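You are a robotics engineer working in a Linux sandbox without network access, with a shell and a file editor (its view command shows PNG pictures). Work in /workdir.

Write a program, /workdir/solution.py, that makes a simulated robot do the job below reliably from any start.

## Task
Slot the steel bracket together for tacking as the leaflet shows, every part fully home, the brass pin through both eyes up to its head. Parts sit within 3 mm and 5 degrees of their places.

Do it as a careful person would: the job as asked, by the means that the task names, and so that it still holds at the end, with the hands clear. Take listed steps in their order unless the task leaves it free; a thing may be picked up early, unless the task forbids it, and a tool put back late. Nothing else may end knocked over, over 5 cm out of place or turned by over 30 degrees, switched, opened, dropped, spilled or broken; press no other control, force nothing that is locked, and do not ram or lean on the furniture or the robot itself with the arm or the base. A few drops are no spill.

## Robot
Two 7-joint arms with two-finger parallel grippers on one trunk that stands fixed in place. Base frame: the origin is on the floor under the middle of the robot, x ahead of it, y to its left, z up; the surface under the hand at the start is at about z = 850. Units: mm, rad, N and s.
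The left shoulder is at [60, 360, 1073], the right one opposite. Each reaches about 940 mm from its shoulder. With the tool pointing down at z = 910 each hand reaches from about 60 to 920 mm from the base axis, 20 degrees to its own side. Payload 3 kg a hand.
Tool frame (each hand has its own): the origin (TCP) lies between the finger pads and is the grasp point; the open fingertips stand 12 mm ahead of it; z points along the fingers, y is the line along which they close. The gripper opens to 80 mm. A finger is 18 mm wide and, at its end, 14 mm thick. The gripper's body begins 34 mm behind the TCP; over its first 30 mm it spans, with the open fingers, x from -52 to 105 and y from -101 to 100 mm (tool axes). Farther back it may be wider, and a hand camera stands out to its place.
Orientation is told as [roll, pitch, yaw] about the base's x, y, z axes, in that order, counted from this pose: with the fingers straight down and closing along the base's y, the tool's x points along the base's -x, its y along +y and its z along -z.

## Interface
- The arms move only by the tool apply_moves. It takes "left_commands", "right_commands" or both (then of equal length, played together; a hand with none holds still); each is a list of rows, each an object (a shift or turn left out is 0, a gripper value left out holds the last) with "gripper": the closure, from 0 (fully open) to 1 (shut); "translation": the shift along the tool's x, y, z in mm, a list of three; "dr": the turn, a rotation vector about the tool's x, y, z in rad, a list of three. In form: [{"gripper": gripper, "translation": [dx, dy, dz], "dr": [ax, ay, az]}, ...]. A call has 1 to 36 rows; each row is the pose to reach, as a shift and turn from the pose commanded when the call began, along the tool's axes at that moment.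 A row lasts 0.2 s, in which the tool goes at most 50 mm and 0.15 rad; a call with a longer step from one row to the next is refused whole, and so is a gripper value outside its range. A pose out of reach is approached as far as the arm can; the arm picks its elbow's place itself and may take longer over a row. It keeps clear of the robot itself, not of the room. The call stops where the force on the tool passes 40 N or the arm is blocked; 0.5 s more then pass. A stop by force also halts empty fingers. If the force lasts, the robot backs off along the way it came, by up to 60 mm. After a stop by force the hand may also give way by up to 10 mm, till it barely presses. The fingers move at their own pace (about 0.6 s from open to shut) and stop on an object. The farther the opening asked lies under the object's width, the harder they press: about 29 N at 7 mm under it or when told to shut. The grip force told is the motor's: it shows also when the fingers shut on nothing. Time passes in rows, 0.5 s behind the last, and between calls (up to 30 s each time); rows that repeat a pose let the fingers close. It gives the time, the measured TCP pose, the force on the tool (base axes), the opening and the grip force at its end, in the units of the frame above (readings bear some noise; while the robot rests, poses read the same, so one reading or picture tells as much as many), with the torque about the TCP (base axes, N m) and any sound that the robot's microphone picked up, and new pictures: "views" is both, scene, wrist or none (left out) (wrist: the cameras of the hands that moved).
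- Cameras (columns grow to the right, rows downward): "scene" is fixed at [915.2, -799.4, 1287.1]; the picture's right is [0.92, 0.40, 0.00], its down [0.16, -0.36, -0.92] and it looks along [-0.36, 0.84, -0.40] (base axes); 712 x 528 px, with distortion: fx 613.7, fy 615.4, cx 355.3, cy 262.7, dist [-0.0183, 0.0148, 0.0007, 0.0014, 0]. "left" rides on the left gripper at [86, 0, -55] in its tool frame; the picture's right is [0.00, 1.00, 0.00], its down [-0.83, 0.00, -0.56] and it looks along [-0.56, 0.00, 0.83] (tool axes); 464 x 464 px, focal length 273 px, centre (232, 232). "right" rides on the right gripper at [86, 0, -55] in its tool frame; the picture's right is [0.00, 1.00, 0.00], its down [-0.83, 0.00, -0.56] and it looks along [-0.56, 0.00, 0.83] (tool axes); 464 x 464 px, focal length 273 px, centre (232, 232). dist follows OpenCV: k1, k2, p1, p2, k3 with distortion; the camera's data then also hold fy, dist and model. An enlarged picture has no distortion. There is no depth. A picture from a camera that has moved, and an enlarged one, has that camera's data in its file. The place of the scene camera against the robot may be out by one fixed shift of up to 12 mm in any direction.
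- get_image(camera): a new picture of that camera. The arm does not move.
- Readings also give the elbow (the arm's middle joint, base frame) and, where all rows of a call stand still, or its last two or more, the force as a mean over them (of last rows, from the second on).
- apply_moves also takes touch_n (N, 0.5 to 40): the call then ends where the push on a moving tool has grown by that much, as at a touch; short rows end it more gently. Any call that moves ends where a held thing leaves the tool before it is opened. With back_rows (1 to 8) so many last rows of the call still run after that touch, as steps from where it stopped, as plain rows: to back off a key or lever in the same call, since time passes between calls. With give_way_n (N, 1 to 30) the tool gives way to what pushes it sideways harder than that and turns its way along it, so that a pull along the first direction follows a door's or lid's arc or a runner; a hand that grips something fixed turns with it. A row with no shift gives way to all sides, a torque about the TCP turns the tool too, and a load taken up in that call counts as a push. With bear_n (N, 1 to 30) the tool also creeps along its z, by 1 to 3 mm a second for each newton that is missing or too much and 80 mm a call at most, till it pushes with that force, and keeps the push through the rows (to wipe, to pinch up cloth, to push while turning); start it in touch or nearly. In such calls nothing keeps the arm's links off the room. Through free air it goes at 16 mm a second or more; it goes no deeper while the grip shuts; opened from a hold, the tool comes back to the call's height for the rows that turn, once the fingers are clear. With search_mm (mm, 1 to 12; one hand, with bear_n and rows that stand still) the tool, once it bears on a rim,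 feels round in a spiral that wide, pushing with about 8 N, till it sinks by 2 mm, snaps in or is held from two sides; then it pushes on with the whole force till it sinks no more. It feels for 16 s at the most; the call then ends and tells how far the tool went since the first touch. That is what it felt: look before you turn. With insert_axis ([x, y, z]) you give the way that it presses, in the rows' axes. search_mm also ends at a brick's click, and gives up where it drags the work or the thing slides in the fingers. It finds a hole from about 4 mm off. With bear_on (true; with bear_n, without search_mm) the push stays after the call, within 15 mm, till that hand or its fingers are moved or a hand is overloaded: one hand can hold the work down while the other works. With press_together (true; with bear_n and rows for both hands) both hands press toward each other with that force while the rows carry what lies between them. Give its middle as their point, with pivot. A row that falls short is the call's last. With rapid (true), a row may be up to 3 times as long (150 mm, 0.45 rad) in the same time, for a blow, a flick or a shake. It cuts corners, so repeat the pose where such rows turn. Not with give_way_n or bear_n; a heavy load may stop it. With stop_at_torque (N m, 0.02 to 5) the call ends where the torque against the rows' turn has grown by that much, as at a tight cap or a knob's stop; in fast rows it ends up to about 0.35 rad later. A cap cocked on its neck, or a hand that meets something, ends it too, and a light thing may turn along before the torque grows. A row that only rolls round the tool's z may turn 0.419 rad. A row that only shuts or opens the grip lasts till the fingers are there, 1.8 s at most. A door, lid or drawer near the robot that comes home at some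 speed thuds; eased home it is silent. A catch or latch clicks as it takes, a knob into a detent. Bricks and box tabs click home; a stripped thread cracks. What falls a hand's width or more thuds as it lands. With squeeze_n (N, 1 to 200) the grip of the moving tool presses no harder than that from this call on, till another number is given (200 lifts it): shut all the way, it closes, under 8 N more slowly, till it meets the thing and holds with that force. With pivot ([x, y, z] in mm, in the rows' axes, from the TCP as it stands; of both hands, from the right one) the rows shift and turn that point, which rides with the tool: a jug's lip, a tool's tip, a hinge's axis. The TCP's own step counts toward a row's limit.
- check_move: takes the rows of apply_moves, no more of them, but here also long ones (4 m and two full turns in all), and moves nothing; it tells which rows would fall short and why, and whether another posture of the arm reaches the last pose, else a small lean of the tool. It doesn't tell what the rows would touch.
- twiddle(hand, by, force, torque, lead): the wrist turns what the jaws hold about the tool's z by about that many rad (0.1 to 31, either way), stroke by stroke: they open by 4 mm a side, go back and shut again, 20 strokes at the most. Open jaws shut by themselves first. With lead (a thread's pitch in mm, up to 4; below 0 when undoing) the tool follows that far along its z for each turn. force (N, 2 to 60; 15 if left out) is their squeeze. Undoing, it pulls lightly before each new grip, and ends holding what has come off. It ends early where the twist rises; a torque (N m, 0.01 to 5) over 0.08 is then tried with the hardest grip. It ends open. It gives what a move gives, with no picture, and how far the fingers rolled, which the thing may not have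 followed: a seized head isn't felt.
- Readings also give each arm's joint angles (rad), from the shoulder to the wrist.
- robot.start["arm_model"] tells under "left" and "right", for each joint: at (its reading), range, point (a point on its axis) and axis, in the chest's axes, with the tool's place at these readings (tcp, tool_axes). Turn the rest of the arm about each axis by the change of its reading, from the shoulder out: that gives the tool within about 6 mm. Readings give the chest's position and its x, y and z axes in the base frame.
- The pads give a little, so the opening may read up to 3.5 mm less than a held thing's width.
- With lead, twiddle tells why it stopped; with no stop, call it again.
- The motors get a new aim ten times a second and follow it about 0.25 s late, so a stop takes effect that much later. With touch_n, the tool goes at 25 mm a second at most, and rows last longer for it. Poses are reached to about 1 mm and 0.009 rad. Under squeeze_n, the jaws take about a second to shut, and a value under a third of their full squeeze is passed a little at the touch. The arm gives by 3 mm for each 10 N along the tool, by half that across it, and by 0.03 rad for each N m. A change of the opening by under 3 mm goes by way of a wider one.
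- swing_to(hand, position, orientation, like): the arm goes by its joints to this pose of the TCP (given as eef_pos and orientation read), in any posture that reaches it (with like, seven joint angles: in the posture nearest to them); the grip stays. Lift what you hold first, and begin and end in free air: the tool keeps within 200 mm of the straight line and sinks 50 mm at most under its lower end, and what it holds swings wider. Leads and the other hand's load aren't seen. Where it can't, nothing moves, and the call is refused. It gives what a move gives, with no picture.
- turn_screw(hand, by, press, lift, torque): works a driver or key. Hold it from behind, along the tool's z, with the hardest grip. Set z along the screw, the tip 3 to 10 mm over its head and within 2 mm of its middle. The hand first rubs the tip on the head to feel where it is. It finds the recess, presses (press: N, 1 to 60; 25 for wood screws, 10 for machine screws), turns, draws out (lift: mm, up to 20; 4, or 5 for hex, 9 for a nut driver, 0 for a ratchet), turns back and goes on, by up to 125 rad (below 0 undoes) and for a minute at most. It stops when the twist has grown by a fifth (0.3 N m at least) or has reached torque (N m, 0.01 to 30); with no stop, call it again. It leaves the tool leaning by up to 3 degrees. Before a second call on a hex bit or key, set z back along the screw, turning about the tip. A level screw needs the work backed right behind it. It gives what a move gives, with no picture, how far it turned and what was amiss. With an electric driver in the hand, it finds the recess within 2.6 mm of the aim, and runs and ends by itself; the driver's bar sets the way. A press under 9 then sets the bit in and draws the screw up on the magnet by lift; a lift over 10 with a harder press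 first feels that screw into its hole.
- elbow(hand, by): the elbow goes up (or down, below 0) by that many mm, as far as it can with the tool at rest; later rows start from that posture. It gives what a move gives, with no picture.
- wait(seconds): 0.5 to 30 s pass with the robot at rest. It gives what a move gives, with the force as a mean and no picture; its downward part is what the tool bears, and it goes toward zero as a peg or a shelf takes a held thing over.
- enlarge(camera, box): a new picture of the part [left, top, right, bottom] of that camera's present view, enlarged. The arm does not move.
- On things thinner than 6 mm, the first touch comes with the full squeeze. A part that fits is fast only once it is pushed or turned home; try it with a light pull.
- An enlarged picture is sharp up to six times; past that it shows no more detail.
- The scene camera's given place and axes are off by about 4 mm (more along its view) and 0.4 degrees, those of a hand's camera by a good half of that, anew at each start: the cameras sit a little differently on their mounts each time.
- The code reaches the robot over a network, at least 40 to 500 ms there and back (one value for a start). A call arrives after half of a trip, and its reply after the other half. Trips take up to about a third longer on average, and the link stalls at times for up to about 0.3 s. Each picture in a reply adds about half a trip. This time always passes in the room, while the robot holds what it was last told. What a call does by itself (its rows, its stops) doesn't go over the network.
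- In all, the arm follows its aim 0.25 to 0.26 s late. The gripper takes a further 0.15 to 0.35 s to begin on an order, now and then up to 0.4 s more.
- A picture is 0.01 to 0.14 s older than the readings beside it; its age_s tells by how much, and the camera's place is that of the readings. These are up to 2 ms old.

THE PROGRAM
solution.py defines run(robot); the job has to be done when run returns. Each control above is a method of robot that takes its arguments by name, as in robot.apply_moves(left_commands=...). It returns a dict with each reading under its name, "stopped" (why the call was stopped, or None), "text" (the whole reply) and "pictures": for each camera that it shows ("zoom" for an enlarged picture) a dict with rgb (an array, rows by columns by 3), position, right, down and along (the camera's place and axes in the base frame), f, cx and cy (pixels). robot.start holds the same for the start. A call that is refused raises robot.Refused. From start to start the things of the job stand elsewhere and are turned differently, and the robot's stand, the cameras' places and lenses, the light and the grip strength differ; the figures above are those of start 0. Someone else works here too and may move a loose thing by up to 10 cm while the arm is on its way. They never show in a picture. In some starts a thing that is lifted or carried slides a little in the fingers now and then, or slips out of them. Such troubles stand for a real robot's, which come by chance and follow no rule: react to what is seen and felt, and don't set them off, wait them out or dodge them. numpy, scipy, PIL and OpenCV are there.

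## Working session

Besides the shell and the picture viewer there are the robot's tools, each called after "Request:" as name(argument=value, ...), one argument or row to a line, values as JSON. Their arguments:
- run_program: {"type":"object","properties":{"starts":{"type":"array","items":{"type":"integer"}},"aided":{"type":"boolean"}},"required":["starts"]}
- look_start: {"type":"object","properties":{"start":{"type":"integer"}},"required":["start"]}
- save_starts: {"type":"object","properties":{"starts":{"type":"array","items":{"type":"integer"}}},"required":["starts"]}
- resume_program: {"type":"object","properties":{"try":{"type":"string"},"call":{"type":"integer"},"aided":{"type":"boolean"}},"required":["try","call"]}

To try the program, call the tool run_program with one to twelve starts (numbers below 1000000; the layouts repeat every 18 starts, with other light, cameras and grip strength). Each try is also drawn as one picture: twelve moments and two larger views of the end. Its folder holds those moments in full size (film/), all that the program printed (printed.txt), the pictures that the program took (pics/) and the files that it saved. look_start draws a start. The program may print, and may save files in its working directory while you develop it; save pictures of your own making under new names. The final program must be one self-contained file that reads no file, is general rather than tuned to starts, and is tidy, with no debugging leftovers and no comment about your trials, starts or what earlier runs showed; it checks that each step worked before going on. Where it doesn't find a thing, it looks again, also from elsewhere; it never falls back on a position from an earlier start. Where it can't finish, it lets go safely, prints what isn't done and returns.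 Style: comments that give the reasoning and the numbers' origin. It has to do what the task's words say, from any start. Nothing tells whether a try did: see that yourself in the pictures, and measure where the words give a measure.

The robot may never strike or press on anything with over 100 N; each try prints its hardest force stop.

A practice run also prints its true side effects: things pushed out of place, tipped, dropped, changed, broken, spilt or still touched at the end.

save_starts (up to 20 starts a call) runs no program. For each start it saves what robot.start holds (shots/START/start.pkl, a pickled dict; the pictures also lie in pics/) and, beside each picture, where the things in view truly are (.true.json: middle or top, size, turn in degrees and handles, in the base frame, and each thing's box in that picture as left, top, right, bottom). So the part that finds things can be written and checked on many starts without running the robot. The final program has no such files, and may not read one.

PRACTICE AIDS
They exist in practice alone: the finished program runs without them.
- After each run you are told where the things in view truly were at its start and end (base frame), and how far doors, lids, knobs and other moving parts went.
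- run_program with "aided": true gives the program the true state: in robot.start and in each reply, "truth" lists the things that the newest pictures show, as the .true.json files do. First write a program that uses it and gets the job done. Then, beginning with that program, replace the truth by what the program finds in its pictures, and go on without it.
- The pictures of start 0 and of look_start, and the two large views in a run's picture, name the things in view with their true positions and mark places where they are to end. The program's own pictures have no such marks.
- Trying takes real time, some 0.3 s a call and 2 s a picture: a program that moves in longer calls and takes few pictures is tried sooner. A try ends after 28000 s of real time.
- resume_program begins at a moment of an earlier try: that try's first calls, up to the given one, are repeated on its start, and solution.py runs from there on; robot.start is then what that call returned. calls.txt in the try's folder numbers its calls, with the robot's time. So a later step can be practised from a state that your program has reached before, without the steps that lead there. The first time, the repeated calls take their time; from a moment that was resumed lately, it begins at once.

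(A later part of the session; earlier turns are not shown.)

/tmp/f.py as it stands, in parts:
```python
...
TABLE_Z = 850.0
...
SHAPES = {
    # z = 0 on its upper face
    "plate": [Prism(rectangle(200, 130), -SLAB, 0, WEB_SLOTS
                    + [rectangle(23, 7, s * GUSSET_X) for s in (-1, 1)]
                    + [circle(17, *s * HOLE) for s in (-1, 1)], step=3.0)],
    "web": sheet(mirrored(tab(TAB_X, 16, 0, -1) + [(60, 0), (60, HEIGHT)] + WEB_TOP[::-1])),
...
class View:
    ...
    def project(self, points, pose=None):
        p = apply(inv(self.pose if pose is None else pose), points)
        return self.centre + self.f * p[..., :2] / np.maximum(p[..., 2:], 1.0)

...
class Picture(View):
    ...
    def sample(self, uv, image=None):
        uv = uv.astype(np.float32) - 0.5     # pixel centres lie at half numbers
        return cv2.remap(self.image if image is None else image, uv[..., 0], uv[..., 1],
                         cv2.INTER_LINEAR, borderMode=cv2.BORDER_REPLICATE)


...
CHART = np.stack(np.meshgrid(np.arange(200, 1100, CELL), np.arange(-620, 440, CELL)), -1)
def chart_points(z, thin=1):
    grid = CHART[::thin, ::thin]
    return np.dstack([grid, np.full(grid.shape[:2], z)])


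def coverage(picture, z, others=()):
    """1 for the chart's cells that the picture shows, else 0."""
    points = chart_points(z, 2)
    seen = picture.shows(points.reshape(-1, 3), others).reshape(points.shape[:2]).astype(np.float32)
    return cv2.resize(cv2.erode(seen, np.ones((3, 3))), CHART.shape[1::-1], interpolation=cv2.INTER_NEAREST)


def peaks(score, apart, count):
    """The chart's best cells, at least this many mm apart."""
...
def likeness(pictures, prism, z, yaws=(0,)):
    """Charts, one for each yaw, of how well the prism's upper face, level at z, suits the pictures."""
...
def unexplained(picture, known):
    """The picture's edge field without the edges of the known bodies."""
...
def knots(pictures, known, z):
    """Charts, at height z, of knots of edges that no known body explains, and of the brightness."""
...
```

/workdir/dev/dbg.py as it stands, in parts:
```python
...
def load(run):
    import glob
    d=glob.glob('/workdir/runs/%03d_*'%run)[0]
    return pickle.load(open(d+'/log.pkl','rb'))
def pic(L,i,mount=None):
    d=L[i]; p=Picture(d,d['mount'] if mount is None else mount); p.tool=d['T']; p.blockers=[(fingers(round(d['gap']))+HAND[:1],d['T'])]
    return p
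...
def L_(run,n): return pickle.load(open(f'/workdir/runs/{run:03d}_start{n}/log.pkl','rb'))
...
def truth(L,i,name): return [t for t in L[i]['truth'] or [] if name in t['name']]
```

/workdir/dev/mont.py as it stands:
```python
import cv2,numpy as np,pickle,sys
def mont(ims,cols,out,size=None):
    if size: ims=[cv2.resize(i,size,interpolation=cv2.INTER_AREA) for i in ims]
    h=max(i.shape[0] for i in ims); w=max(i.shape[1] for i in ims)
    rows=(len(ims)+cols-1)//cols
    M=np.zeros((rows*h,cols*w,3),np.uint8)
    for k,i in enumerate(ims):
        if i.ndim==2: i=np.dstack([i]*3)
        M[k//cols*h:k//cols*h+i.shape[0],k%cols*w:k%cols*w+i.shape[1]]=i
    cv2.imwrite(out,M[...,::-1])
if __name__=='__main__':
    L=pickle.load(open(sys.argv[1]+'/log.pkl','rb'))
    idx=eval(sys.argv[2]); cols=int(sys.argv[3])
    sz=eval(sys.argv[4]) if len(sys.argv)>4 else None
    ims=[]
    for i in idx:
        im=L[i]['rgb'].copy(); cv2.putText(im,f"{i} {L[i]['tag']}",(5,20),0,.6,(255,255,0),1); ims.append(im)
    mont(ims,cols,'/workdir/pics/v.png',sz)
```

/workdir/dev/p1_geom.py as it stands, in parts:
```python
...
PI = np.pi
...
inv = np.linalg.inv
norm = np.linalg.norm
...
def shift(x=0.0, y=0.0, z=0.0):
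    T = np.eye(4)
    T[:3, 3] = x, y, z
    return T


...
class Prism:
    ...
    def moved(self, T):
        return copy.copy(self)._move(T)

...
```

Request:
run_program(
  starts=[109,110,112,113,114,115,117,119,121,122,123,124],
)

```text
start 109: the program ran to its end; ended at 1114 s after 363 calls; force stops 0; side effects: none; picture: runs/023_start109/film.png
truly, at the start (base frame, mm): slotted foot plate middle [752.0, -189.0, 854.0], turned -141.0 degrees; long web middle [470.0, -39.0, 894.0], turned -45.0 degrees; toe gusset middle [559.0, -128.0, 888.0], turned -45.0 degrees; eye lug middle [622.0, -64.0, 888.0], turned -45.0 degrees; bolt boss middle [696.0, -93.0, 861.0], turned 76.0 degrees; long web middle [502.0, -7.0, 894.0], turned -45.0 degrees; toe gusset middle [591.0, -96.0, 888.0], turned -45.0 degrees; eye lug middle [654.0, -32.0, 888.0], turned -45.0 degrees; bolt boss middle [793.0, -64.0, 861.0], turned 19.0 degrees; cross rib middle [534.0, 25.0, 887.0], turned -45.0 degrees; cross rib middle [566.0, 57.0, 887.0], turned -45.0 degrees; cross rib middle [598.0, 88.0, 887.0], turned -45.0 degrees; slotted deck middle [647.0, 138.0, 876.0], turned -45.0 degrees; brass lining pin middle [759.0, 85.0, 872.0], turned 45.0 degrees; plate rack board middle [605.0, 32.0, 862.0], turned -45.0 degrees; bracket leaflet middle [940.0, 120.0, 983.0], turned -45.0 degrees
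truly, at the end (base frame, mm): slotted foot plate middle [463.0, -240.0, 854.0], turned -141.0 degrees; long web middle [474.0, -254.0, 883.0], turned 39.0 degrees; toe gusset middle [515.0, -198.0, 876.0], turned 39.0 degrees; eye lug middle [475.0, -231.0, 934.0], turned -51.0 degrees; bolt boss middle [428.0, -322.0, 861.0], turned 159.0 degrees; long web middle [451.0, -226.0, 883.0], turned 39.0 degrees; toe gusset middle [410.0, -282.0, 876.0], turned -141.0 degrees; eye lug middle [450.0, -251.0, 934.0], turned -51.0 degrees; bolt boss middle [497.0, -159.0, 861.0], turned 46.0 degrees; cross rib middle [463.0, -240.0, 883.0], turned -51.0 degrees; cross rib middle [428.0, -268.0, 883.0], turned -51.0 degrees; cross rib middle [497.0, -213.0, 883.0], turned -51.0 degrees; slotted deck middle [462.0, -240.0, 912.0], turned -141.0 degrees; brass lining pin middle [467.0, -237.0, 940.0], turned 129.0 degrees
truly, parts that move: clamp screw turns from -1440 (shut) to 1440 (open) degrees: -240 at the start, -240 to -240 on the way, -240 at the end; clamp pad slides from -7 (shut) to 7 (open) mm: -1.2 at the start, -1.2 to -1.2 on the way, -1.2 at the end; clamp arm slides from -20 (shut) to 60 (open) mm: 0.5 at the start, 0.5 to 0.6 on the way, 0.6 at the end
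The bracket is together, ready for tacking.
[] setbacks 1
real 1652 cpu 253

start 110: the program ran to its end; ended at 2170 s after 380 calls; force stops 0; side effects: none; picture: runs/023_start110/film.png
truly, at the start (base frame, mm): slotted foot plate middle [727.0, -231.0, 854.0], turned 89.0 degrees; long web middle [505.0, -4.0, 894.0], turned -45.0 degrees; toe gusset middle [594.0, -93.0, 888.0], turned -45.0 degrees; eye lug middle [657.0, -29.0, 888.0], turned -45.0 degrees; bolt boss middle [687.0, -106.0, 861.0], turned 23.0 degrees; long web middle [537.0, 28.0, 894.0], turned -45.0 degrees; toe gusset middle [626.0, -61.0, 888.0], turned -45.0 degrees; eye lug middle [689.0, 3.0, 888.0], turned -45.0 degrees; bolt boss middle [732.0, -182.0, 869.0], turned -35.0 degrees; cross rib middle [569.0, 60.0, 887.0], turned -45.0 degrees; cross rib middle [601.0, 92.0, 887.0], turned -45.0 degrees; cross rib middle [633.0, 123.0, 887.0], turned -45.0 degrees; slotted deck middle [682.0, 173.0, 876.0], turned -45.0 degrees; brass lining pin middle [794.0, 120.0, 872.0], turned 45.0 degrees; plate rack board middle [640.0, 67.0, 862.0], turned -45.0 degrees; clamp screw middle [937.0, -336.0, 948.0], turned to -240.0 degrees (shut -1440.0, open 1440.0)
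truly, at the end (base frame, mm): slotted foot plate middle [460.0, -189.0, 854.0], turned 115.0 degrees; long web middle [444.0, -197.0, 883.0], turned -65.0 degrees; toe gusset middle [594.0, -93.0, 888.0], turned -45.0 degrees; eye lug middle [657.0, -29.0, 888.0], turned -45.0 degrees; bolt boss middle [729.0, -80.0, 861.0], turned 23.0 degrees; long web middle [476.0, -182.0, 883.0], turned -65.0 degrees; toe gusset middle [626.0, -61.0, 888.0], turned -45.0 degrees; eye lug middle [689.0, 3.0, 888.0], turned -45.0 degrees; bolt boss middle [418.0, -39.0, 861.0], turned -37.0 degrees; cross rib middle [479.0, -229.0, 883.0], turned 25.0 degrees; cross rib middle [547.0, -14.0, 878.0], turned -26.0 degrees; cross rib middle [633.0, 123.0, 887.0], turned -45.0 degrees; slotted deck middle [682.0, 173.0, 876.0], turned -45.0 degrees; brass lining pin middle [794.0, 120.0, 872.0], turned 45.0 degrees
truly, parts that move: clamp screw turns from -1440 (shut) to 1440 (open) degrees: -240 at the start, -240 to -240 on the way, -240 at the end; clamp pad slides from -7 (shut) to 7 (open) mm: -1.2 at the start, -1.2 to -1.2 on the way, -1.2 at the end; clamp arm slides from -20 (shut) to 60 (open) mm: 0.5 at the start, 0.5 to 0.5 on the way, 0.5 at the end
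Stopped: a rib is not to be seen. Not done: rib, rib, gusset, gusset, boss, boss, deck, lug, lug, pin.
['[46] DROPPED rib [500.9 -109.1 974.5] stopped in row 9 (righ', '[88] survey: a rib is not to be seen', '[127] survey: a rib is not to be seen', '[165] survey: a rib is not to be seen'] setbacks 1
real 2961 cpu 1296

start 112: the program ran to its end; ended at 894 s after 331 calls; force stops 0; side effects: none; picture: runs/023_start112/film.png
truly, at the start (base frame, mm): slotted foot plate middle [775.0, -192.0, 854.0], turned 59.0 degrees; long web middle [541.0, 32.0, 894.0], turned -45.0 degrees; toe gusset middle [630.0, -57.0, 888.0], turned -45.0 degrees; eye lug middle [693.0, 7.0, 888.0], turned -45.0 degrees; bolt boss middle [850.0, -4.0, 861.0], turned 153.0 degrees; long web middle [573.0, 64.0, 894.0], turned -45.0 degrees; toe gusset middle [662.0, -25.0, 888.0], turned -45.0 degrees; eye lug middle [725.0, 39.0, 888.0], turned -45.0 degrees; bolt boss middle [684.0, -114.0, 861.0], turned 102.0 degrees; cross rib middle [605.0, 96.0, 887.0], turned -45.0 degrees; cross rib middle [636.0, 127.0, 887.0], turned -45.0 degrees; cross rib middle [668.0, 159.0, 887.0], turned -45.0 degrees; slotted deck middle [718.0, 209.0, 876.0], turned -45.0 degrees; brass lining pin middle [830.0, 156.0, 872.0], turned 45.0 degrees; plate rack board middle [675.0, 103.0, 862.0], turned -45.0 degrees; clamp screw middle [972.0, -300.0, 948.0], turned to -240.0 degrees (shut -1440.0, open 1440.0)
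truly, at the end (base frame, mm): slotted foot plate middle [523.0, -184.0, 854.0], turned 45.0 degrees; long web middle [510.0, -171.0, 883.0], turned -135.0 degrees; toe gusset middle [476.0, -232.0, 876.0], turned -135.0 degrees; eye lug middle [534.0, -172.0, 934.0], turned -44.0 degrees; bolt boss middle [548.0, -99.0, 861.0], turned 32.0 degrees; long web middle [535.0, -196.0, 883.0], turned -135.0 degrees; toe gusset middle [570.0, -136.0, 876.0], turned 46.0 degrees; eye lug middle [512.0, -195.0, 934.0], turned -44.0 degrees; bolt boss middle [498.0, -269.0, 861.0], turned 103.0 degrees; cross rib middle [492.0, -215.0, 883.0], turned -45.0 degrees; cross rib middle [523.0, -183.0, 883.0], turned -45.0 degrees; cross rib middle [553.0, -152.0, 883.0], turned -45.0 degrees; slotted deck middle [523.0, -183.0, 912.0], turned -134.0 degrees; brass lining pin middle [519.0, -187.0, 940.0], turned -44.0 degrees
truly, parts that move: clamp screw turns from -1440 (shut) to 1440 (open) degrees: -240 at the start, -240 to -240 on the way, -240 at the end; clamp pad slides from -7 (shut) to 7 (open) mm: -1.2 at the start, -1.2 to -1.2 on the way, -1.2 at the end
The bracket is together, ready for tacking.
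[] setbacks 0
real 1398 cpu 179

start 113: the program ran to its end; ended at 779 s after 309 calls; force stops 0; side effects: none; picture: runs/023_start113/film.png
truly, at the start (base frame, mm): slotted foot plate middle [773.0, -119.0, 854.0], turned 123.0 degrees; long web middle [482.0, 13.0, 894.0], turned -45.0 degrees; toe gusset middle [570.0, -76.0, 888.0], turned -45.0 degrees; eye lug middle [634.0, -12.0, 888.0], turned -45.0 degrees; bolt boss middle [713.0, -63.0, 869.0], turned 6.0 degrees; long web middle [513.0, 45.0, 894.0], turned -45.0 degrees; toe gusset middle [602.0, -45.0, 888.0], turned -45.0 degrees; eye lug middle [665.0, 20.0, 888.0], turned -45.0 degrees; bolt boss middle [851.0, 28.0, 861.0], turned 146.0 degrees; cross rib middle [545.0, 76.0, 887.0], turned -45.0 degrees; cross rib middle [577.0, 108.0, 887.0], turned -45.0 degrees; cross rib middle [609.0, 140.0, 887.0], turned -45.0 degrees; slotted deck middle [659.0, 189.0, 876.0], turned -45.0 degrees; brass lining pin middle [771.0, 137.0, 872.0], turned 45.0 degrees; plate rack board middle [616.0, 83.0, 862.0], turned -45.0 degrees; clamp screw middle [902.0, -300.0, 948.0], turned to -240.0 degrees (shut -1440.0, open 1440.0)
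truly, at the end (base frame, mm): slotted foot plate middle [491.0, -222.0, 854.0], turned 123.0 degrees; long web middle [476.0, -232.0, 883.0], turned -57.0 degrees; toe gusset middle [528.0, -278.0, 876.0], turned -57.0 degrees; eye lug middle [482.0, -208.0, 934.0], turned 33.0 degrees; bolt boss middle [569.0, -265.0, 861.0], turned 8.0 degrees; long web middle [506.0, -212.0, 883.0], turned -57.0 degrees; toe gusset middle [455.0, -166.0, 876.0], turned 123.0 degrees; eye lug middle [500.0, -235.0, 934.0], turned 33.0 degrees; bolt boss middle [413.0, -179.0, 861.0], turned 150.0 degrees; cross rib middle [491.0, -222.0, 883.0], turned 33.0 degrees; cross rib middle [468.0, -185.0, 883.0], turned 33.0 degrees; cross rib middle [515.0, -259.0, 883.0], turned 33.0 degrees; slotted deck middle [491.0, -222.0, 912.0], turned -57.0 degrees; brass lining pin middle [494.0, -227.0, 940.0], turned 35.0 degrees
truly, parts that move: clamp screw turns from -1440 (shut) to 1440 (open) degrees: -240 at the start, -240 to -240 on the way, -240 at the end; clamp pad slides from -7 (shut) to 7 (open) mm: -1.2 at the start, -1.2 to -1.2 on the way, -1.2 at the end; clamp arm slides from -20 (shut) to 60 (open) mm: 0.5 at the start, 0.5 to 0.5 on the way, 0.5 at the end
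The bracket is together, ready for tacking.
[] setbacks 0
real 1192 cpu 166

start 114: the program ran to its end; ended at 917 s after 336 calls; force stops 0; side effects: none; picture: runs/023_start114/film.png
truly, at the start (base frame, mm): slotted foot plate middle [792.0, -188.0, 854.0], turned -38.0 degrees; long web middle [505.0, 14.0, 894.0], turned -47.0 degrees; toe gusset middle [591.0, -78.0, 888.0], turned -47.0 degrees; eye lug middle [656.0, -16.0, 888.0], turned -47.0 degrees; bolt boss middle [768.0, -195.0, 869.0], turned 67.0 degrees; long web middle [538.0, 45.0, 894.0], turned -47.0 degrees; toe gusset middle [624.0, -47.0, 888.0], turned -47.0 degrees; eye lug middle [689.0, 15.0, 888.0], turned -47.0 degrees; bolt boss middle [728.0, -76.0, 861.0], turned 59.0 degrees; cross rib middle [571.0, 76.0, 887.0], turned -47.0 degrees; cross rib middle [604.0, 106.0, 887.0], turned -47.0 degrees; cross rib middle [637.0, 137.0, 887.0], turned -47.0 degrees; slotted deck middle [688.0, 185.0, 876.0], turned -47.0 degrees; brass lining pin middle [798.0, 129.0, 872.0], turned 43.0 degrees; plate rack board middle [642.0, 80.0, 862.0], turned -47.0 degrees
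truly, at the end (base frame, mm): slotted foot plate middle [490.0, -167.0, 854.0], turned -50.0 degrees; long web middle [476.0, -179.0, 883.0], turned -50.0 degrees; toe gusset middle [533.0, -219.0, 876.0], turned -50.0 degrees; eye lug middle [479.0, -155.0, 934.0], turned 40.0 degrees; bolt boss middle [408.0, -135.0, 861.0], turned 64.0 degrees; long web middle [504.0, -156.0, 883.0], turned -50.0 degrees; toe gusset middle [447.0, -116.0, 876.0], turned 130.0 degrees; eye lug middle [500.0, -179.0, 934.0], turned 40.0 degrees; bolt boss middle [572.0, -200.0, 861.0], turned 53.0 degrees; cross rib middle [518.0, -201.0, 883.0], turned 40.0 degrees; cross rib middle [490.0, -168.0, 883.0], turned 40.0 degrees; cross rib middle [462.0, -134.0, 883.0], turned -140.0 degrees; slotted deck middle [490.0, -167.0, 912.0], turned -50.0 degrees; brass lining pin middle [493.0, -172.0, 940.0], turned -141.0 degrees
truly, parts that move: clamp screw turns from -1440 (shut) to 1440 (open) degrees: -240 at the start, -240 to -240 on the way, -240 at the end; clamp pad slides from -7 (shut) to 7 (open) mm: -1.2 at the start, -1.2 to -1.2 on the way, -1.2 at the end; clamp arm slides from -20 (shut) to 60 (open) mm: 0.5 at the start, 0.5 to 0.5 on the way, 0.5 at the end
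The bracket is together, ready for tacking.
[] setbacks 0
real 1351 cpu 165

start 115: the program ran to its end; ended at 1039 s after 352 calls; force stops 0; side effects: none; picture: runs/023_start115/film.png
truly, at the start (base frame, mm): slotted foot plate middle [751.0, -70.0, 854.0], turned 47.0 degrees; long web middle [452.0, 29.0, 894.0], turned -47.0 degrees; toe gusset middle [538.0, -63.0, 888.0], turned -47.0 degrees; eye lug middle [603.0, -1.0, 888.0], turned -47.0 degrees; bolt boss middle [748.0, -9.0, 869.0], turned 74.0 degrees; long web middle [484.0, 60.0, 894.0], turned -47.0 degrees; toe gusset middle [571.0, -32.0, 888.0], turned -47.0 degrees; eye lug middle [636.0, 30.0, 888.0], turned -47.0 degrees; bolt boss middle [601.0, -110.0, 861.0], turned -94.0 degrees; cross rib middle [517.0, 91.0, 887.0], turned -47.0 degrees; cross rib middle [550.0, 121.0, 887.0], turned -47.0 degrees; cross rib middle [583.0, 152.0, 887.0], turned -47.0 degrees; slotted deck middle [634.0, 200.0, 876.0], turned -47.0 degrees; brass lining pin middle [744.0, 144.0, 872.0], turned 43.0 degrees; clamp screw middle [902.0, -300.0, 948.0], turned to -240.0 degrees (shut -1440.0, open 1440.0); clamp pad middle [898.0, -304.0, 904.0], slid to -1.2 (shut -7.0, open 7.0)
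truly, at the end (base frame, mm): slotted foot plate middle [483.0, -230.0, 854.0], turned 47.0 degrees; long web middle [470.0, -218.0, 883.0], turned -133.0 degrees; toe gusset middle [437.0, -279.0, 876.0], turned -133.0 degrees; eye lug middle [494.0, -219.0, 934.0], turned -42.0 degrees; long web middle [496.0, -243.0, 883.0], turned -133.0 degrees; toe gusset middle [529.0, -182.0, 876.0], turned 47.0 degrees; eye lug middle [473.0, -242.0, 934.0], turned -43.0 degrees; bolt boss middle [460.0, -316.0, 861.0], turned -29.0 degrees; cross rib middle [453.0, -262.0, 883.0], turned -43.0 degrees; cross rib middle [513.0, -198.0, 883.0], turned -43.0 degrees; cross rib middle [483.0, -230.0, 883.0], turned -43.0 degrees; slotted deck middle [483.0, -230.0, 912.0], turned -133.0 degrees; brass lining pin middle [480.0, -234.0, 940.0], turned 137.0 degrees
truly, parts that move: clamp screw turns from -1440 (shut) to 1440 (open) degrees: -240 at the start, -240 to -240 on the way, -240 at the end; clamp pad slides from -7 (shut) to 7 (open) mm: -1.2 at the start, -1.2 to -1.2 on the way, -1.2 at the end; clamp arm slides from -20 (shut) to 60 (open) mm: 0.5 at the start, 0.5 to 0.5 on the way, 0.5 at the end
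The bracket is together, ready for tacking.
[] setbacks 1
real 1525 cpu 209

start 117: the program ran to its end; ended at 1408 s after 445 calls; force stops 0; side effects: none; picture: runs/023_start117/film.png
truly, at the start (base frame, mm): slotted foot plate middle [800.0, -143.0, 854.0], turned -9.0 degrees; long web middle [449.0, -46.0, 894.0], turned -44.0 degrees; toe gusset middle [540.0, -133.0, 888.0], turned -44.0 degrees; eye lug middle [602.0, -68.0, 888.0], turned -44.0 degrees; bolt boss middle [744.0, -233.0, 862.0], turned -7.0 degrees; long web middle [481.0, -13.0, 894.0], turned -44.0 degrees; toe gusset middle [571.0, -101.0, 888.0], turned -44.0 degrees; eye lug middle [633.0, -36.0, 888.0], turned -44.0 degrees; bolt boss middle [816.0, -89.0, 869.0], turned 86.0 degrees; cross rib middle [512.0, 19.0, 887.0], turned -44.0 degrees; cross rib middle [543.0, 51.0, 887.0], turned -44.0 degrees; cross rib middle [575.0, 84.0, 887.0], turned -44.0 degrees; slotted deck middle [623.0, 134.0, 876.0], turned -44.0 degrees; brass lining pin middle [736.0, 83.0, 872.0], turned 46.0 degrees; plate rack board middle [583.0, 27.0, 862.0], turned -44.0 degrees; clamp screw middle [902.0, -371.0, 948.0], turned to -240.0 degrees (shut -1440.0, open 1440.0)
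truly, at the end (base frame, mm): slotted foot plate middle [719.0, -237.0, 854.0], turned 52.0 degrees; long web middle [733.0, -249.0, 883.0], turned -129.0 degrees; toe gusset middle [677.0, -290.0, 876.0], turned -128.0 degrees; eye lug middle [729.0, -225.0, 934.0], turned -39.0 degrees; bolt boss middle [734.0, -150.0, 861.0], turned 22.0 degrees; long web middle [705.0, -226.0, 883.0], turned 51.0 degrees; toe gusset middle [760.0, -185.0, 876.0], turned 51.0 degrees; eye lug middle [709.0, -250.0, 934.0], turned -39.0 degrees; bolt boss middle [704.0, -325.0, 861.0], turned 152.0 degrees; cross rib middle [746.0, -203.0, 883.0], turned -39.0 degrees; cross rib middle [719.0, -237.0, 883.0], turned -39.0 degrees; cross rib middle [691.0, -272.0, 883.0], turned -39.0 degrees; slotted deck middle [719.0, -238.0, 912.0], turned -129.0 degrees; brass lining pin middle [722.0, -233.0, 940.0], turned 142.0 degrees
truly, parts that move: clamp screw turns from -1440 (shut) to 1440 (open) degrees: -240 at the start, -240 to -240 on the way, -240 at the end; clamp pad slides from -7 (shut) to 7 (open) mm: -1.2 at the start, -1.2 to -1.2 on the way, -1.2 at the end; clamp arm slides from -20 (shut) to 60 (open) mm: 0.5 at the start, 0.5 to 0.8 on the way, 0.8 at the end
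The bracket is together, ready for tacking.
['[18] DROPPED boss [814.8 -87.3 959.4] stopped in row 7 (righ', '[39] DROPPED web [731.4 -247.5 928.3] stopped in row 12 (rig', '[47] DROPPED web [703.6 -222.8 983.5] stopped in row 16 (rig'] setbacks 3
real 1948 cpu 365

start 119: the program ran to its end; ended at 1012 s after 384 calls; force stops 1, the hardest at 40 N; side effects: none; picture: runs/023_start119/film.png
truly, at the start (base frame, mm): slotted foot plate middle [846.0, -83.0, 854.0], turned 79.0 degrees; long web middle [541.0, 32.0, 894.0], turned -45.0 degrees; toe gusset middle [630.0, -57.0, 888.0], turned -45.0 degrees; eye lug middle [693.0, 7.0, 888.0], turned -45.0 degrees; bolt boss middle [827.0, -217.0, 861.0], turned 169.0 degrees; long web middle [573.0, 64.0, 894.0], turned -45.0 degrees; toe gusset middle [662.0, -25.0, 888.0], turned -45.0 degrees; eye lug middle [725.0, 39.0, 888.0], turned -45.0 degrees; bolt boss middle [849.0, -100.0, 869.0], turned -148.0 degrees; cross rib middle [605.0, 96.0, 887.0], turned -45.0 degrees; cross rib middle [636.0, 127.0, 887.0], turned -45.0 degrees; cross rib middle [668.0, 159.0, 887.0], turned -45.0 degrees; slotted deck middle [718.0, 209.0, 876.0], turned -45.0 degrees; brass lining pin middle [830.0, 156.0, 872.0], turned 45.0 degrees; plate rack board middle [675.0, 103.0, 862.0], turned -45.0 degrees; clamp screw middle [972.0, -300.0, 948.0], turned to -240.0 degrees (shut -1440.0, open 1440.0)
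truly, at the end (base frame, mm): slotted foot plate middle [533.0, -175.0, 854.0], turned 39.0 degrees; long web middle [521.0, -161.0, 883.0], turned 39.0 degrees; toe gusset middle [481.0, -217.0, 876.0], turned -141.0 degrees; eye lug middle [544.0, -165.0, 934.0], turned -51.0 degrees; bolt boss middle [499.0, -258.0, 861.0], turned -125.0 degrees; long web middle [544.0, -189.0, 883.0], turned 39.0 degrees; toe gusset middle [585.0, -133.0, 876.0], turned 39.0 degrees; eye lug middle [520.0, -185.0, 934.0], turned -51.0 degrees; bolt boss middle [567.0, -93.0, 861.0], turned 174.0 degrees; cross rib middle [567.0, -147.0, 883.0], turned -51.0 degrees; cross rib middle [499.0, -203.0, 883.0], turned -51.0 degrees; cross rib middle [532.0, -175.0, 883.0], turned -51.0 degrees; slotted deck middle [532.0, -175.0, 912.0], turned 39.0 degrees; brass lining pin middle [536.0, -171.0, 940.0], turned -51.0 degrees
truly, parts that move: clamp screw turns from -1440 (shut) to 1440 (open) degrees: -240 at the start, -240 to -240 on the way, -240 at the end; clamp pad slides from -7 (shut) to 7 (open) mm: -1.2 at the start, -1.2 to -1.2 on the way, -1.2 at the end; clamp arm slides from -20 (shut) to 60 (open) mm: 0.5 at the start, 0.5 to 0.6 on the way, 0.6 at the end
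The bracket is together, ready for tacking.
['[128] SETBACK the pin does not go home'] setbacks 1
real 1539 cpu 213

start 121: the program ran to its end; ended at 963 s after 353 calls; force stops 0; side effects: none; picture: runs/023_start121/film.png
truly, at the start (base frame, mm): slotted foot plate middle [865.0, -82.0, 854.0], turned -129.0 degrees; long web middle [502.0, -8.0, 894.0], turned -43.0 degrees; toe gusset middle [595.0, -94.0, 888.0], turned -43.0 degrees; eye lug middle [655.0, -27.0, 888.0], turned -43.0 degrees; bolt boss middle [694.0, -165.0, 861.0], turned 62.0 degrees; long web middle [533.0, 25.0, 894.0], turned -43.0 degrees; toe gusset middle [625.0, -61.0, 888.0], turned -43.0 degrees; eye lug middle [686.0, 6.0, 888.0], turned -43.0 degrees; bolt boss middle [881.0, 29.0, 869.0], turned 109.0 degrees; cross rib middle [563.0, 58.0, 887.0], turned -43.0 degrees; cross rib middle [594.0, 91.0, 887.0], turned -43.0 degrees; cross rib middle [624.0, 124.0, 887.0], turned -43.0 degrees; slotted deck middle [672.0, 175.0, 876.0], turned -43.0 degrees; brass lining pin middle [786.0, 127.0, 872.0], turned 47.0 degrees; plate rack board middle [634.0, 68.0, 862.0], turned -43.0 degrees; clamp screw middle [937.0, -336.0, 948.0], turned to -240.0 degrees (shut -1440.0, open 1440.0)
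truly, at the end (base frame, mm): slotted foot plate middle [450.0, -189.0, 854.0], turned 154.0 degrees; long web middle [443.0, -205.0, 883.0], turned -26.0 degrees; toe gusset middle [511.0, -218.0, 876.0], turned -26.0 degrees; eye lug middle [465.0, -196.0, 934.0], turned -116.0 degrees; bolt boss middle [539.0, -185.0, 861.0], turned 98.0 degrees; long web middle [458.0, -172.0, 883.0], turned -26.0 degrees; toe gusset middle [390.0, -159.0, 876.0], turned 154.0 degrees; eye lug middle [436.0, -182.0, 934.0], turned -116.0 degrees; bolt boss middle [362.0, -192.0, 861.0], turned 141.0 degrees; cross rib middle [490.0, -208.0, 883.0], turned -116.0 degrees; cross rib middle [450.0, -189.0, 883.0], turned -116.0 degrees; cross rib middle [411.0, -170.0, 883.0], turned -116.0 degrees; slotted deck middle [450.0, -189.0, 912.0], turned -26.0 degrees; brass lining pin middle [456.0, -191.0, 940.0], turned -117.0 degrees
truly, parts that move: clamp screw turns from -1440 (shut) to 1440 (open) degrees: -240 at the start, -240 to -240 on the way, -240 at the end; clamp pad slides from -7 (shut) to 7 (open) mm: -1.2 at the start, -1.2 to -1.2 on the way, -1.2 at the end; clamp arm slides from -20 (shut) to 60 (open) mm: 0.5 at the start, 0.5 to 0.6 on the way, 0.6 at the end
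The bracket is together, ready for tacking.
[] setbacks 0
real 1414 cpu 187

start 122: the program ran to its end; ended at 884 s after 321 calls; force stops 0; side effects: none; picture: runs/023_start122/film.png
truly, at the start (base frame, mm): slotted foot plate middle [739.0, -78.0, 854.0], turned -141.0 degrees; long web middle [433.0, 9.0, 894.0], turned -45.0 degrees; toe gusset middle [522.0, -79.0, 888.0], turned -45.0 degrees; eye lug middle [585.0, -15.0, 888.0], turned -45.0 degrees; bolt boss middle [719.0, -245.0, 861.0], turned 81.0 degrees; long web middle [465.0, 41.0, 894.0], turned -45.0 degrees; toe gusset middle [554.0, -47.0, 888.0], turned -45.0 degrees; eye lug middle [617.0, 17.0, 888.0], turned -45.0 degrees; bolt boss middle [698.0, -172.0, 869.0], turned -78.0 degrees; cross rib middle [496.0, 73.0, 887.0], turned -45.0 degrees; cross rib middle [528.0, 105.0, 887.0], turned -45.0 degrees; cross rib middle [560.0, 137.0, 887.0], turned -45.0 degrees; slotted deck middle [609.0, 187.0, 876.0], turned -45.0 degrees; brass lining pin middle [721.0, 134.0, 872.0], turned 45.0 degrees; teaching monitor middle [807.0, 645.0, 1219.0], turned to 0.0 degrees (shut -8.0, open 3.0); plate rack board middle [567.0, 81.0, 862.0], turned -45.0 degrees
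truly, at the end (base frame, mm): slotted foot plate middle [507.0, -226.0, 854.0], turned 176.0 degrees; long web middle [509.0, -208.0, 883.0], turned -4.0 degrees; toe gusset middle [574.0, -230.0, 876.0], turned -4.0 degrees; eye lug middle [523.0, -227.0, 934.0], turned -94.0 degrees; bolt boss middle [427.0, -263.0, 861.0], turned 127.0 degrees; long web middle [506.0, -244.0, 883.0], turned -4.0 degrees; toe gusset middle [440.0, -222.0, 876.0], turned 176.0 degrees; eye lug middle [491.0, -225.0, 934.0], turned -94.0 degrees; bolt boss middle [588.0, -189.0, 861.0], turned -97.0 degrees; cross rib middle [508.0, -226.0, 883.0], turned -94.0 degrees; cross rib middle [464.0, -223.0, 883.0], turned -94.0 degrees; cross rib middle [551.0, -229.0, 883.0], turned -94.0 degrees; slotted deck middle [507.0, -226.0, 912.0], turned -4.0 degrees; brass lining pin middle [513.0, -226.0, 940.0], turned 86.0 degrees
truly, parts that move: teaching monitor turns from -8 (shut) to 3 (open) degrees: 0 at the start, 0 to 0 on the way, 0 at the end; clamp screw turns from -1440 (shut) to 1440 (open) degrees: -240 at the start, -240 to -240 on the way, -240 at the end; clamp pad slides from -7 (shut) to 7 (open) mm: -1.2 at the start, -1.2 to -1.2 on the way, -1.2 at the end; clamp arm slides from -20 (shut) to 60 (open) mm: 0.5 at the start, 0.5 to 0.5 on the way, 0.5 at the end
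The bracket is together, ready for tacking.
[] setbacks 0
real 1303 cpu 171

start 123: the program ran to its end; ended at 1047 s after 377 calls; force stops 0; side effects: none; picture: runs/023_start123/film.png
truly, at the start (base frame, mm): slotted foot plate middle [817.0, -142.0, 854.0], turned -36.0 degrees; long web middle [400.0, -39.0, 894.0], turned -45.0 degrees; toe gusset middle [489.0, -128.0, 888.0], turned -45.0 degrees; eye lug middle [552.0, -64.0, 888.0], turned -45.0 degrees; bolt boss middle [585.0, -221.0, 861.0], turned -132.0 degrees; long web middle [431.0, -7.0, 894.0], turned -45.0 degrees; toe gusset middle [520.0, -96.0, 888.0], turned -45.0 degrees; eye lug middle [583.0, -32.0, 888.0], turned -45.0 degrees; bolt boss middle [759.0, 11.0, 861.0], turned -80.0 degrees; cross rib middle [463.0, 25.0, 887.0], turned -45.0 degrees; cross rib middle [495.0, 57.0, 887.0], turned -45.0 degrees; cross rib middle [527.0, 88.0, 887.0], turned -45.0 degrees; slotted deck middle [576.0, 138.0, 876.0], turned -45.0 degrees; brass lining pin middle [688.0, 85.0, 872.0], turned 45.0 degrees; plate rack board middle [534.0, 32.0, 862.0], turned -45.0 degrees; clamp screw middle [831.0, -371.0, 948.0], turned to -240.0 degrees (shut -1440.0, open 1440.0)
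truly, at the end (base frame, mm): slotted foot plate middle [461.0, -321.0, 854.0], turned -34.0 degrees; long web middle [471.0, -306.0, 883.0], turned -34.0 degrees; toe gusset middle [517.0, -359.0, 876.0], turned -34.0 degrees; eye lug middle [474.0, -330.0, 934.0], turned -124.0 degrees; bolt boss middle [549.0, -330.0, 861.0], turned -105.0 degrees; long web middle [451.0, -336.0, 883.0], turned -34.0 degrees; toe gusset middle [406.0, -284.0, 876.0], turned 146.0 degrees; eye lug middle [447.0, -312.0, 934.0], turned -124.0 degrees; bolt boss middle [374.0, -312.0, 861.0], turned -77.0 degrees; cross rib middle [461.0, -322.0, 883.0], turned -124.0 degrees; cross rib middle [497.0, -346.0, 883.0], turned -124.0 degrees; cross rib middle [425.0, -297.0, 883.0], turned -124.0 degrees; slotted deck middle [461.0, -321.0, 912.0], turned -34.0 degrees; brass lining pin middle [465.0, -324.0, 940.0], turned 56.0 degrees
truly, parts that move: clamp screw turns from -1440 (shut) to 1440 (open) degrees: -240 at the start, -240 to -240 on the way, -240 at the end; clamp pad slides from -7 (shut) to 7 (open) mm: -1.2 at the start, -1.2 to -1.2 on the way, -1.2 at the end; clamp arm slides from -20 (shut) to 60 (open) mm: 0.5 at the start, 0.5 to 0.6 on the way, 0.6 at the end
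The bracket is together, ready for tacking.
['[13] DROPPED boss [586.5 -221.7 957.1] stopped in row 8 (rig', '[93] DROPPED boss [760.3 10.1 954.9] stopped in row 7 (left '] setbacks 2
real 1535 cpu 236

start 124: the program ran to its end; ended at 946 s after 328 calls; force stops 0; side effects: none; picture: runs/023_start124/film.png
truly, at the start (base frame, mm): slotted foot plate middle [721.0, -232.0, 854.0], turned -94.0 degrees; long web middle [435.0, -74.0, 894.0], turned -45.0 degrees; toe gusset middle [524.0, -163.0, 888.0], turned -45.0 degrees; eye lug middle [587.0, -99.0, 888.0], turned -45.0 degrees; bolt boss middle [370.0, -88.0, 862.0], turned -45.0 degrees; long web middle [467.0, -42.0, 894.0], turned -45.0 degrees; toe gusset middle [556.0, -131.0, 888.0], turned -45.0 degrees; eye lug middle [619.0, -67.0, 888.0], turned -45.0 degrees; bolt boss middle [698.0, -176.0, 869.0], turned 111.0 degrees; cross rib middle [499.0, -11.0, 887.0], turned -45.0 degrees; cross rib middle [530.0, 21.0, 887.0], turned -45.0 degrees; cross rib middle [562.0, 53.0, 887.0], turned -45.0 degrees; slotted deck middle [612.0, 103.0, 876.0], turned -45.0 degrees; brass lining pin middle [724.0, 50.0, 872.0], turned 45.0 degrees; plate rack board middle [569.0, -3.0, 862.0], turned -45.0 degrees; bracket leaflet middle [905.0, 85.0, 983.0], turned -45.0 degrees
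truly, at the end (base frame, mm): slotted foot plate middle [679.0, -249.0, 854.0], turned -129.0 degrees; long web middle [693.0, -260.0, 883.0], turned -128.0 degrees; toe gusset middle [637.0, -302.0, 876.0], turned -128.0 degrees; eye lug middle [587.0, -99.0, 888.0], turned -45.0 degrees; bolt boss middle [694.0, -162.0, 861.0], turned 71.0 degrees; long web middle [665.0, -238.0, 883.0], turned -128.0 degrees; toe gusset middle [720.0, -197.0, 876.0], turned 52.0 degrees; eye lug middle [619.0, -67.0, 888.0], turned -45.0 degrees; bolt boss middle [663.0, -337.0, 861.0], turned 84.0 degrees; cross rib middle [679.0, -249.0, 883.0], turned -38.0 degrees; cross rib middle [706.0, -215.0, 883.0], turned -38.0 degrees; cross rib middle [651.0, -284.0, 883.0], turned -38.0 degrees; slotted deck middle [612.0, 103.0, 876.0], turned -45.0 degrees; brass lining pin middle [724.0, 50.0, 872.0], turned 22.0 degrees; plate rack board middle [569.0, -4.0, 862.0], turned -45.0 degrees; bracket leaflet middle [905.0, 85.0, 983.0], turned -45.0 degrees
truly, parts that move: clamp screw turns from -1440 (shut) to 1440 (open) degrees: -240 at the start, -240 to -240 on the way, -240 at the end; clamp pad slides from -7 (shut) to 7 (open) mm: -1.2 at the start, -1.2 to -1.2 on the way, -1.2 at the end; clamp arm slides from -20 (shut) to 60 (open) mm: 0.5 at the start, 0.5 to 0.6 on the way, 0.6 at the end
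Stopped: the right arm did not get there (the arm fell short). Not done: deck, lug, lug, pin.
['[18] DROPPED web [434.9 -76.9 984.7] stopped in row 7 (right', '[50] DROPPED rib [497.0 -10.3 974.4] None', '[72] DROPPED gusset [526.9 -166.7 965.3] None', '[123] SETBACK the right arm did not get there (the arm fell ', '[123] SETBACK the right arm did not get there (the arm fell ', '[123] SETBACK the right arm did not get there (the arm fell ', '[123] SETBACK the right arm did not get there (the arm fell '] setbacks 11
real 1501 cpu 261
```

```bash
cd /workdir/runs; sed -n '/DROPPED/,$p' 023_start110/notes.txt | grep -v -E " own|leaflet" | cut -c1-160 | head -24; echo; sed -n '/^\[12[0-9]\]/,$p' 023_start124/notes.txt | grep -v -E " own|leaflet" | cut -c1-200 | head -24; tail -5 023_start124/calls.txt | cut -c1-300; grep -h inspected 023_start115/notes.txt
```

```text
[46] DROPPED rib [500.9 -109.1 974.5] stopped in row 9 (right hand): the held thing left the tool; the commanded pose is now the measured one
[46] SETBACK the rib is not where it was
[50] rack [642.3 66.5] -0.79 0.58
[50] plate [460.9 -190.3] 0.76
[50] sight rack [-0.2 -1.2 0.3 -0.000 0.000 0.001] 0.60 exposure 3.79
[53] examined rib 3 [510.2 -111.9 853.4] [-0.082 0.037 1.0] 0.24
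[53]   or fallen [517.2 -148.9 849.5] [-0.011 -0.064 1.0] 0.36
[56] stray [500.0 -76.0] 3 rib [502.3 -118.7 852.8] [0.5 0.2 0.8] 0.30
[59] stray [354.0 -146.0] 3 rib [386.0 -114.5 859.6] [0.3 -0.4 0.8] 0.28
[62] stray [564.0 -140.0] 3 rib [530.0 -110.8 892.0] [0.4 0.4 -0.8] 0.27
[65] stray [430.0 0.000] 3 rib [478.8 -18.3 854.1] [-0.4 -0.4 0.9] 0.37
[67] stray [360.0 -212.0] 2 rib [384.3 -233.2 857.6] [0.061 -0.3 0.9] 0.29
[70] stray [564.0 -280.0] 3 rib [527.5 -272.0 849.9] [-0.007 0.003 1.0] 0.26
[73] stray [630.0 -214.0] 3 rib [604.2 -233.6 851.7] [0.2 0.2 1.0] 0.22
[76] stray [356.0 -76.0] 3 rib [335.9 -30.2 852.1] [0.4 -0.4 0.8] 0.26
[79] stray [702.0 -140.0] 3 rib [678.8 -108.8 895.1] [-0.4 0.4 -0.8] 0.24
[82] stray [512.0 -112.0] 3 rib [544.4 -116.5 894.6] [0.4 0.3 -0.9] 0.26
[85] stray [436.0 -36.0] 3 rib [459.0 -17.3 901.8] [0.7 -0.7 -0.016] 0.28
[88] stray [362.0 -16.0] 3 rib [324.2 -72.6 896.3] [0.7 0.7 -0.031] 0.45
[88] survey: a rib is not to be seen
[92] rack [641.1 67.4] -0.79 0.57
[92] plate [461.7 -190.1] 0.71
[92] sight rack [1.5 -0.9 0.2 -0.000 -0.000 0.001] 0.61 exposure 4.16
[95] stray [496.0 -76.0] 3 rib [519.8 -31.9 882.8] [0.3 -0.1 0.9] 0.31

[121] load boss [-0.062 -0.044 0.088 -0.000 -0.001 0.000] 0.54
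[121] hidden plate 0.12
[121] touch 5.82 [0.6 0.002 5.8 -0.002 0.001 0.002] [-0.4 -0.5 -1.3] True
[121] search [0.4 2.0 -2.2 -0.007 0.001 -0.008] [-0.060 -0.8 7.4] and): it sank and bears again, or is held from two sides; the com
[122] sight plate [-1.0 0.4 0.2 -0.000 -0.000 0.010] 0.89 exposure 0.24
[123] sight boss [-0.2 0.4 -0.003 0.000 0.000 0.000] 0.64 exposure 0.18
[123] seated boss [-0.2 0.4 -0.003 0.000 0.000 0.000]
[123] PLAN deck right 3.23 0.00
[123] SETBACK the right arm did not get there (the arm fell short)
[123] SETBACK the right arm did not get there (the arm fell short)
[123] SETBACK the right arm did not get there (the arm fell short)
[123] SETBACK the right arm did not get there (the arm fell short)
[123] SETBACK the right arm did not get there (the arm fell short)
[123] SETBACK the right arm did not get there (the arm fell short)
[123] SETBACK the right arm did not get there (the arm fell short)
[123] SETBACK the right arm did not get there (the arm fell short)
[123] FAILED   ~~~~~~~~~~~^^^^^^^^^^^^^^^^^^^^^^^^^^^^^^^^^^^^^^^^^^^^^^^^^^^^^^^^^
  File "solution.py", line 1433, in expect
    raise Trouble(f"the {arm.side} arm did not get there ({stopped})")
<run_path>.Trouble: the right arm did not get there (the arm fell short)

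During handling of the above exception, another exception occurred:

Traceback (most recent call last):
324 940.6 s apply_moves
325 941.8 s apply_moves
326 943.1 s apply_moves
327 944.3 s apply_moves
328 945.4 s apply_moves
[133] inspected gusset [0.1 -0.1 0.7]
[134] inspected gusset [-1.0 0.2 0.2]
[135] inspected boss [0.6 0.044 0.6]
[136] inspected boss [-0.1 -0.1 0.3]
```

View /workdir/runs/023_start124/film.png

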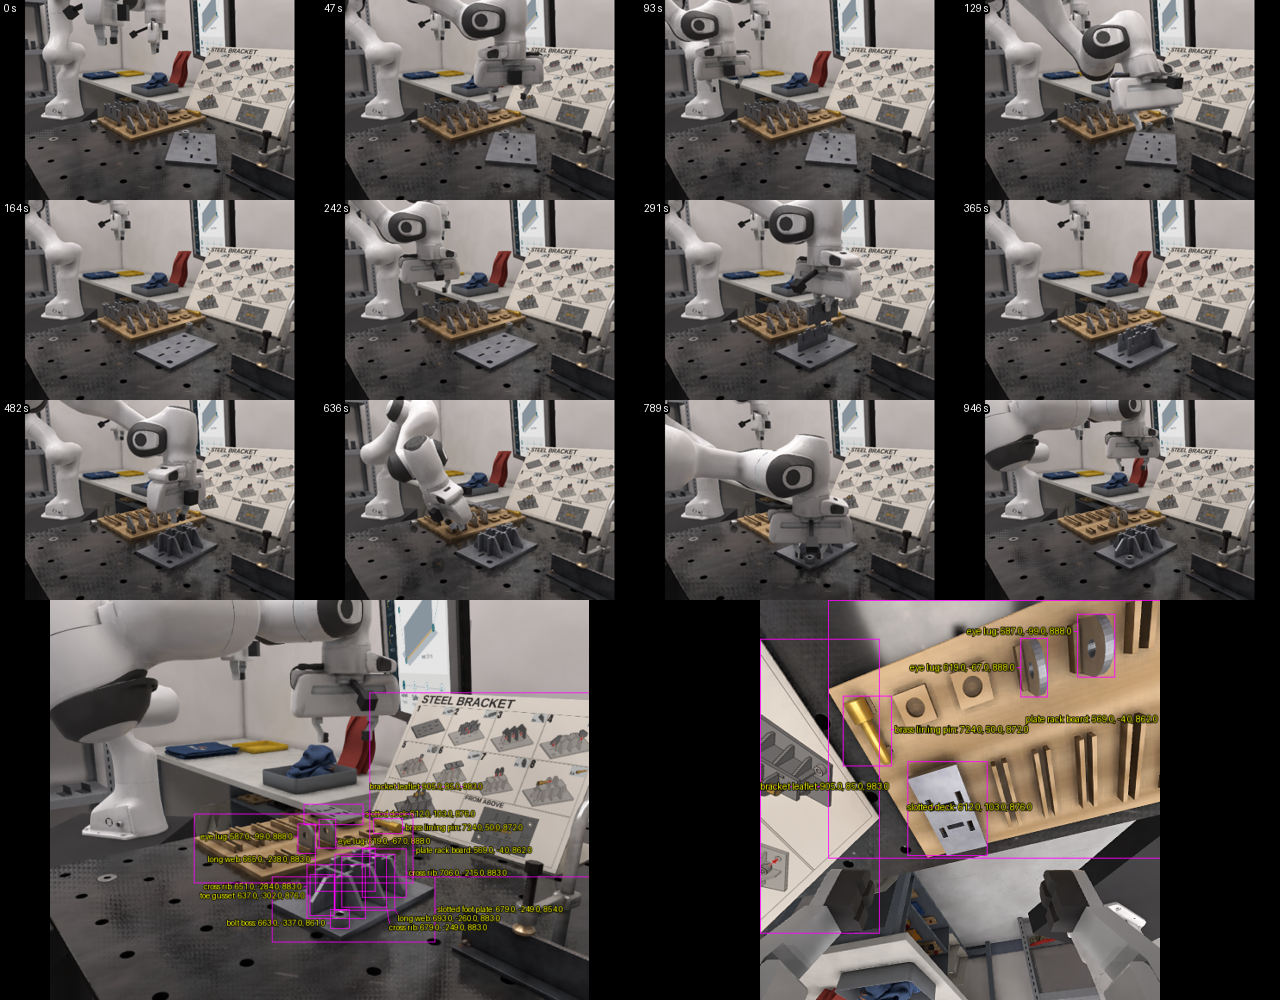

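```bash
cd /workdir/dev; grep -n "" ../runs/023_start124/calls.txt | sed -n '312,322p'; cat > h3.py <<'E'
from dbg import *
import time,gc
CASES=[(23,110,47,'rib',(547,-14)),(23,110,89,'rib',(547,-14)),(22,63,37,'web',(421,-79)),(22,64,41,'rib',(502,3)),(22,70,27,'web',(661,-191)),(22,66,90,'rib',(582,13)),(22,75,110,'gusset',None),(22,57,102,'gusset',None)]
try: D=pickle.load(open('strays.pkl','rb'))
except Exception:
    D=[]
    for run,n,i,kind,xy in CASES:
        L=L_(run,n); ps=[L[j] for j in range(i,i+4)]; assert all(p['tag']=='survey' for p in ps),(n,[p['tag'] for p in ps])
        th=[(k,T) for k,T,h in L[i+3]['things'] if k!='fixtures']
        if xy is None: xy=[t['centre'][:2] for j in range(i,i+7) for t in truth(L,j,kind) if t['tilt']>30][0]
        tr=[t['centre'] for j in range(i,i+7) for t in truth(L,j,kind)]
        # drop the model of the fallen one
        c=[(norm(T[:2,3]-xy),j) for j,(k,T) in enumerate(th) if k==kind and not (T[2,3]>857 and T[2,3]<859)]
        if not(n==110 and i==89): th.pop(min(c)[1] if n!=110 else [j for j,(k,T) in enumerate(th) if k=='rib' and T[2,3]<855][0])
        D.append((n,ps,th,kind,np.array(xy))); del L; gc.collect()
    pickle.dump(D,open('strays.pkl','wb'))
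ims=[]
for n,ps,th,kind,xy in D:
    P=[pic(ps,j) for j in range(4)]; B=[(SHAPES[k],T) for k,T in th]; t0=time.time()
    prism=SHAPES[kind][0]; face=prism.moved(shift(*-prism.middle)@inv(prism.frame))
    yaws=np.linspace(0,2*PI,int(norm(prism.half[:2])),endpoint=False)
    out=[]
    U=[unexplained(p,B) for p in P]
    def rank(s):
        pk=list(peaks(s,35,15)); d=[norm(CHART[c]-xy) for c in pk]; r=[i for i,x in enumerate(d) if x<25]
        return (r[0] if r else None, round(float(s[pk[r[0]]]),2) if r else None, round(float(s[pk[1 if r and r[0]==0 else 0]]),2))
    near=norm(CHART-xy,axis=2)<260
    S=np.max([likeness(P,face,TABLE_Z+z,yaws).max(0) for z in (6,17,30)],0); out.append(rank(S*near))
    K=[knots(P,B,TABLE_Z+z) for z in (10,28)]; k=np.maximum(*(a*b for a,b in K)); out.append(rank(K[0][0]*K[0][1]*near)); out.append(rank(k*near))
    # steel-coloured area
    A=[]
    for z in (10,28):
        logs,views=0,1e-9
        for p in P:
            im=p.rgb.astype(np.float32); st=im.min(2)-0.7*(im.max(2)-im.min(2))
            w=coverage(p,TABLE_Z+z,[b for b,(kk,_) in zip(B,th) if kk not in('rack',)])
            logs=logs+w*np.log(np.maximum(p.sample(p.project(chart_points(TABLE_Z+z)),st),10)); views=views+w
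        A.append(cv2.GaussianBlur((np.exp(logs/views)*(views>.5)).astype(np.float32),(0,0),4)/255)
    A=np.maximum(*A); out.append(rank(A*near)); out.append(rank(A*S*near)); out.append(rank(A*S*cv2.GaussianBlur(k,(0,0),6)*near*10))
    print(n,kind,out,'%.0fs'%(time.time()-t0),flush=True)
E
timeout 500 python3 h3.py
```

```text
312:312 914.0 s get_image
313:313 914.3 s enlarge
314:314 917.5 s apply_moves
315:315 926.3 s apply_moves
316:316 927.9 s apply_moves
317:317 930.8 s apply_moves
318:318 931.0 s get_image
319:319 931.7 s enlarge
320:320 935.3 s apply_moves
321:321 936.6 s apply_moves
322:322 938.0 s apply_moves
110 rib [(0, 0.28, 0.14), (None, None, 0.14), (14, 0.04, 0.14), (5, 0.9, 0.93), (0, 0.25, 0.1), (0, 0.04, 0.02)] 21s
110 rib [(0, 0.29, 0.14), (None, None, 0.13), (11, 0.05, 0.13), (8, 0.9, 0.99), (0, 0.25, 0.11), (0, 0.05, 0.03)] 20s
63 web [(0, 0.16, 0.12), (13, 0.04, 0.09), (None, None, 0.09), (None, None, 0.83), (0, 0.09, 0.04), (0, 0.02, 0.01)] 23s
64 rib [(0, 0.21, 0.12), (None, None, 0.08), (12, 0.03, 0.08), (None, None, 0.71), (0, 0.12, 0.06), (0, 0.02, 0.02)] 20s
70 web [(0, 0.14, 0.11), (None, None, 0.07), (None, None, 0.07), (None, None, 0.68), (4, 0.04, 0.05), (2, 0.01, 0.01)] 22s
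66 rib [(0, 0.25, 0.13), (None, None, 0.08), (11, 0.04, 0.08), (1, 0.74, 0.83), (0, 0.19, 0.09), (0, 0.03, 0.02)] 20s
75 gusset [(0, 0.14, 0.14), (11, 0.04, 0.11), (10, 0.05, 0.11), (None, None, 0.99), (4, 0.1, 0.13), (3, 0.03, 0.04)] 16s
57 gusset [(0, 0.2, 0.14), (None, None, 0.09), (13, 0.03, 0.09), (None, None, 0.96), (1, 0.12, 0.12), (5, 0.01, 0.03)] 16s
```

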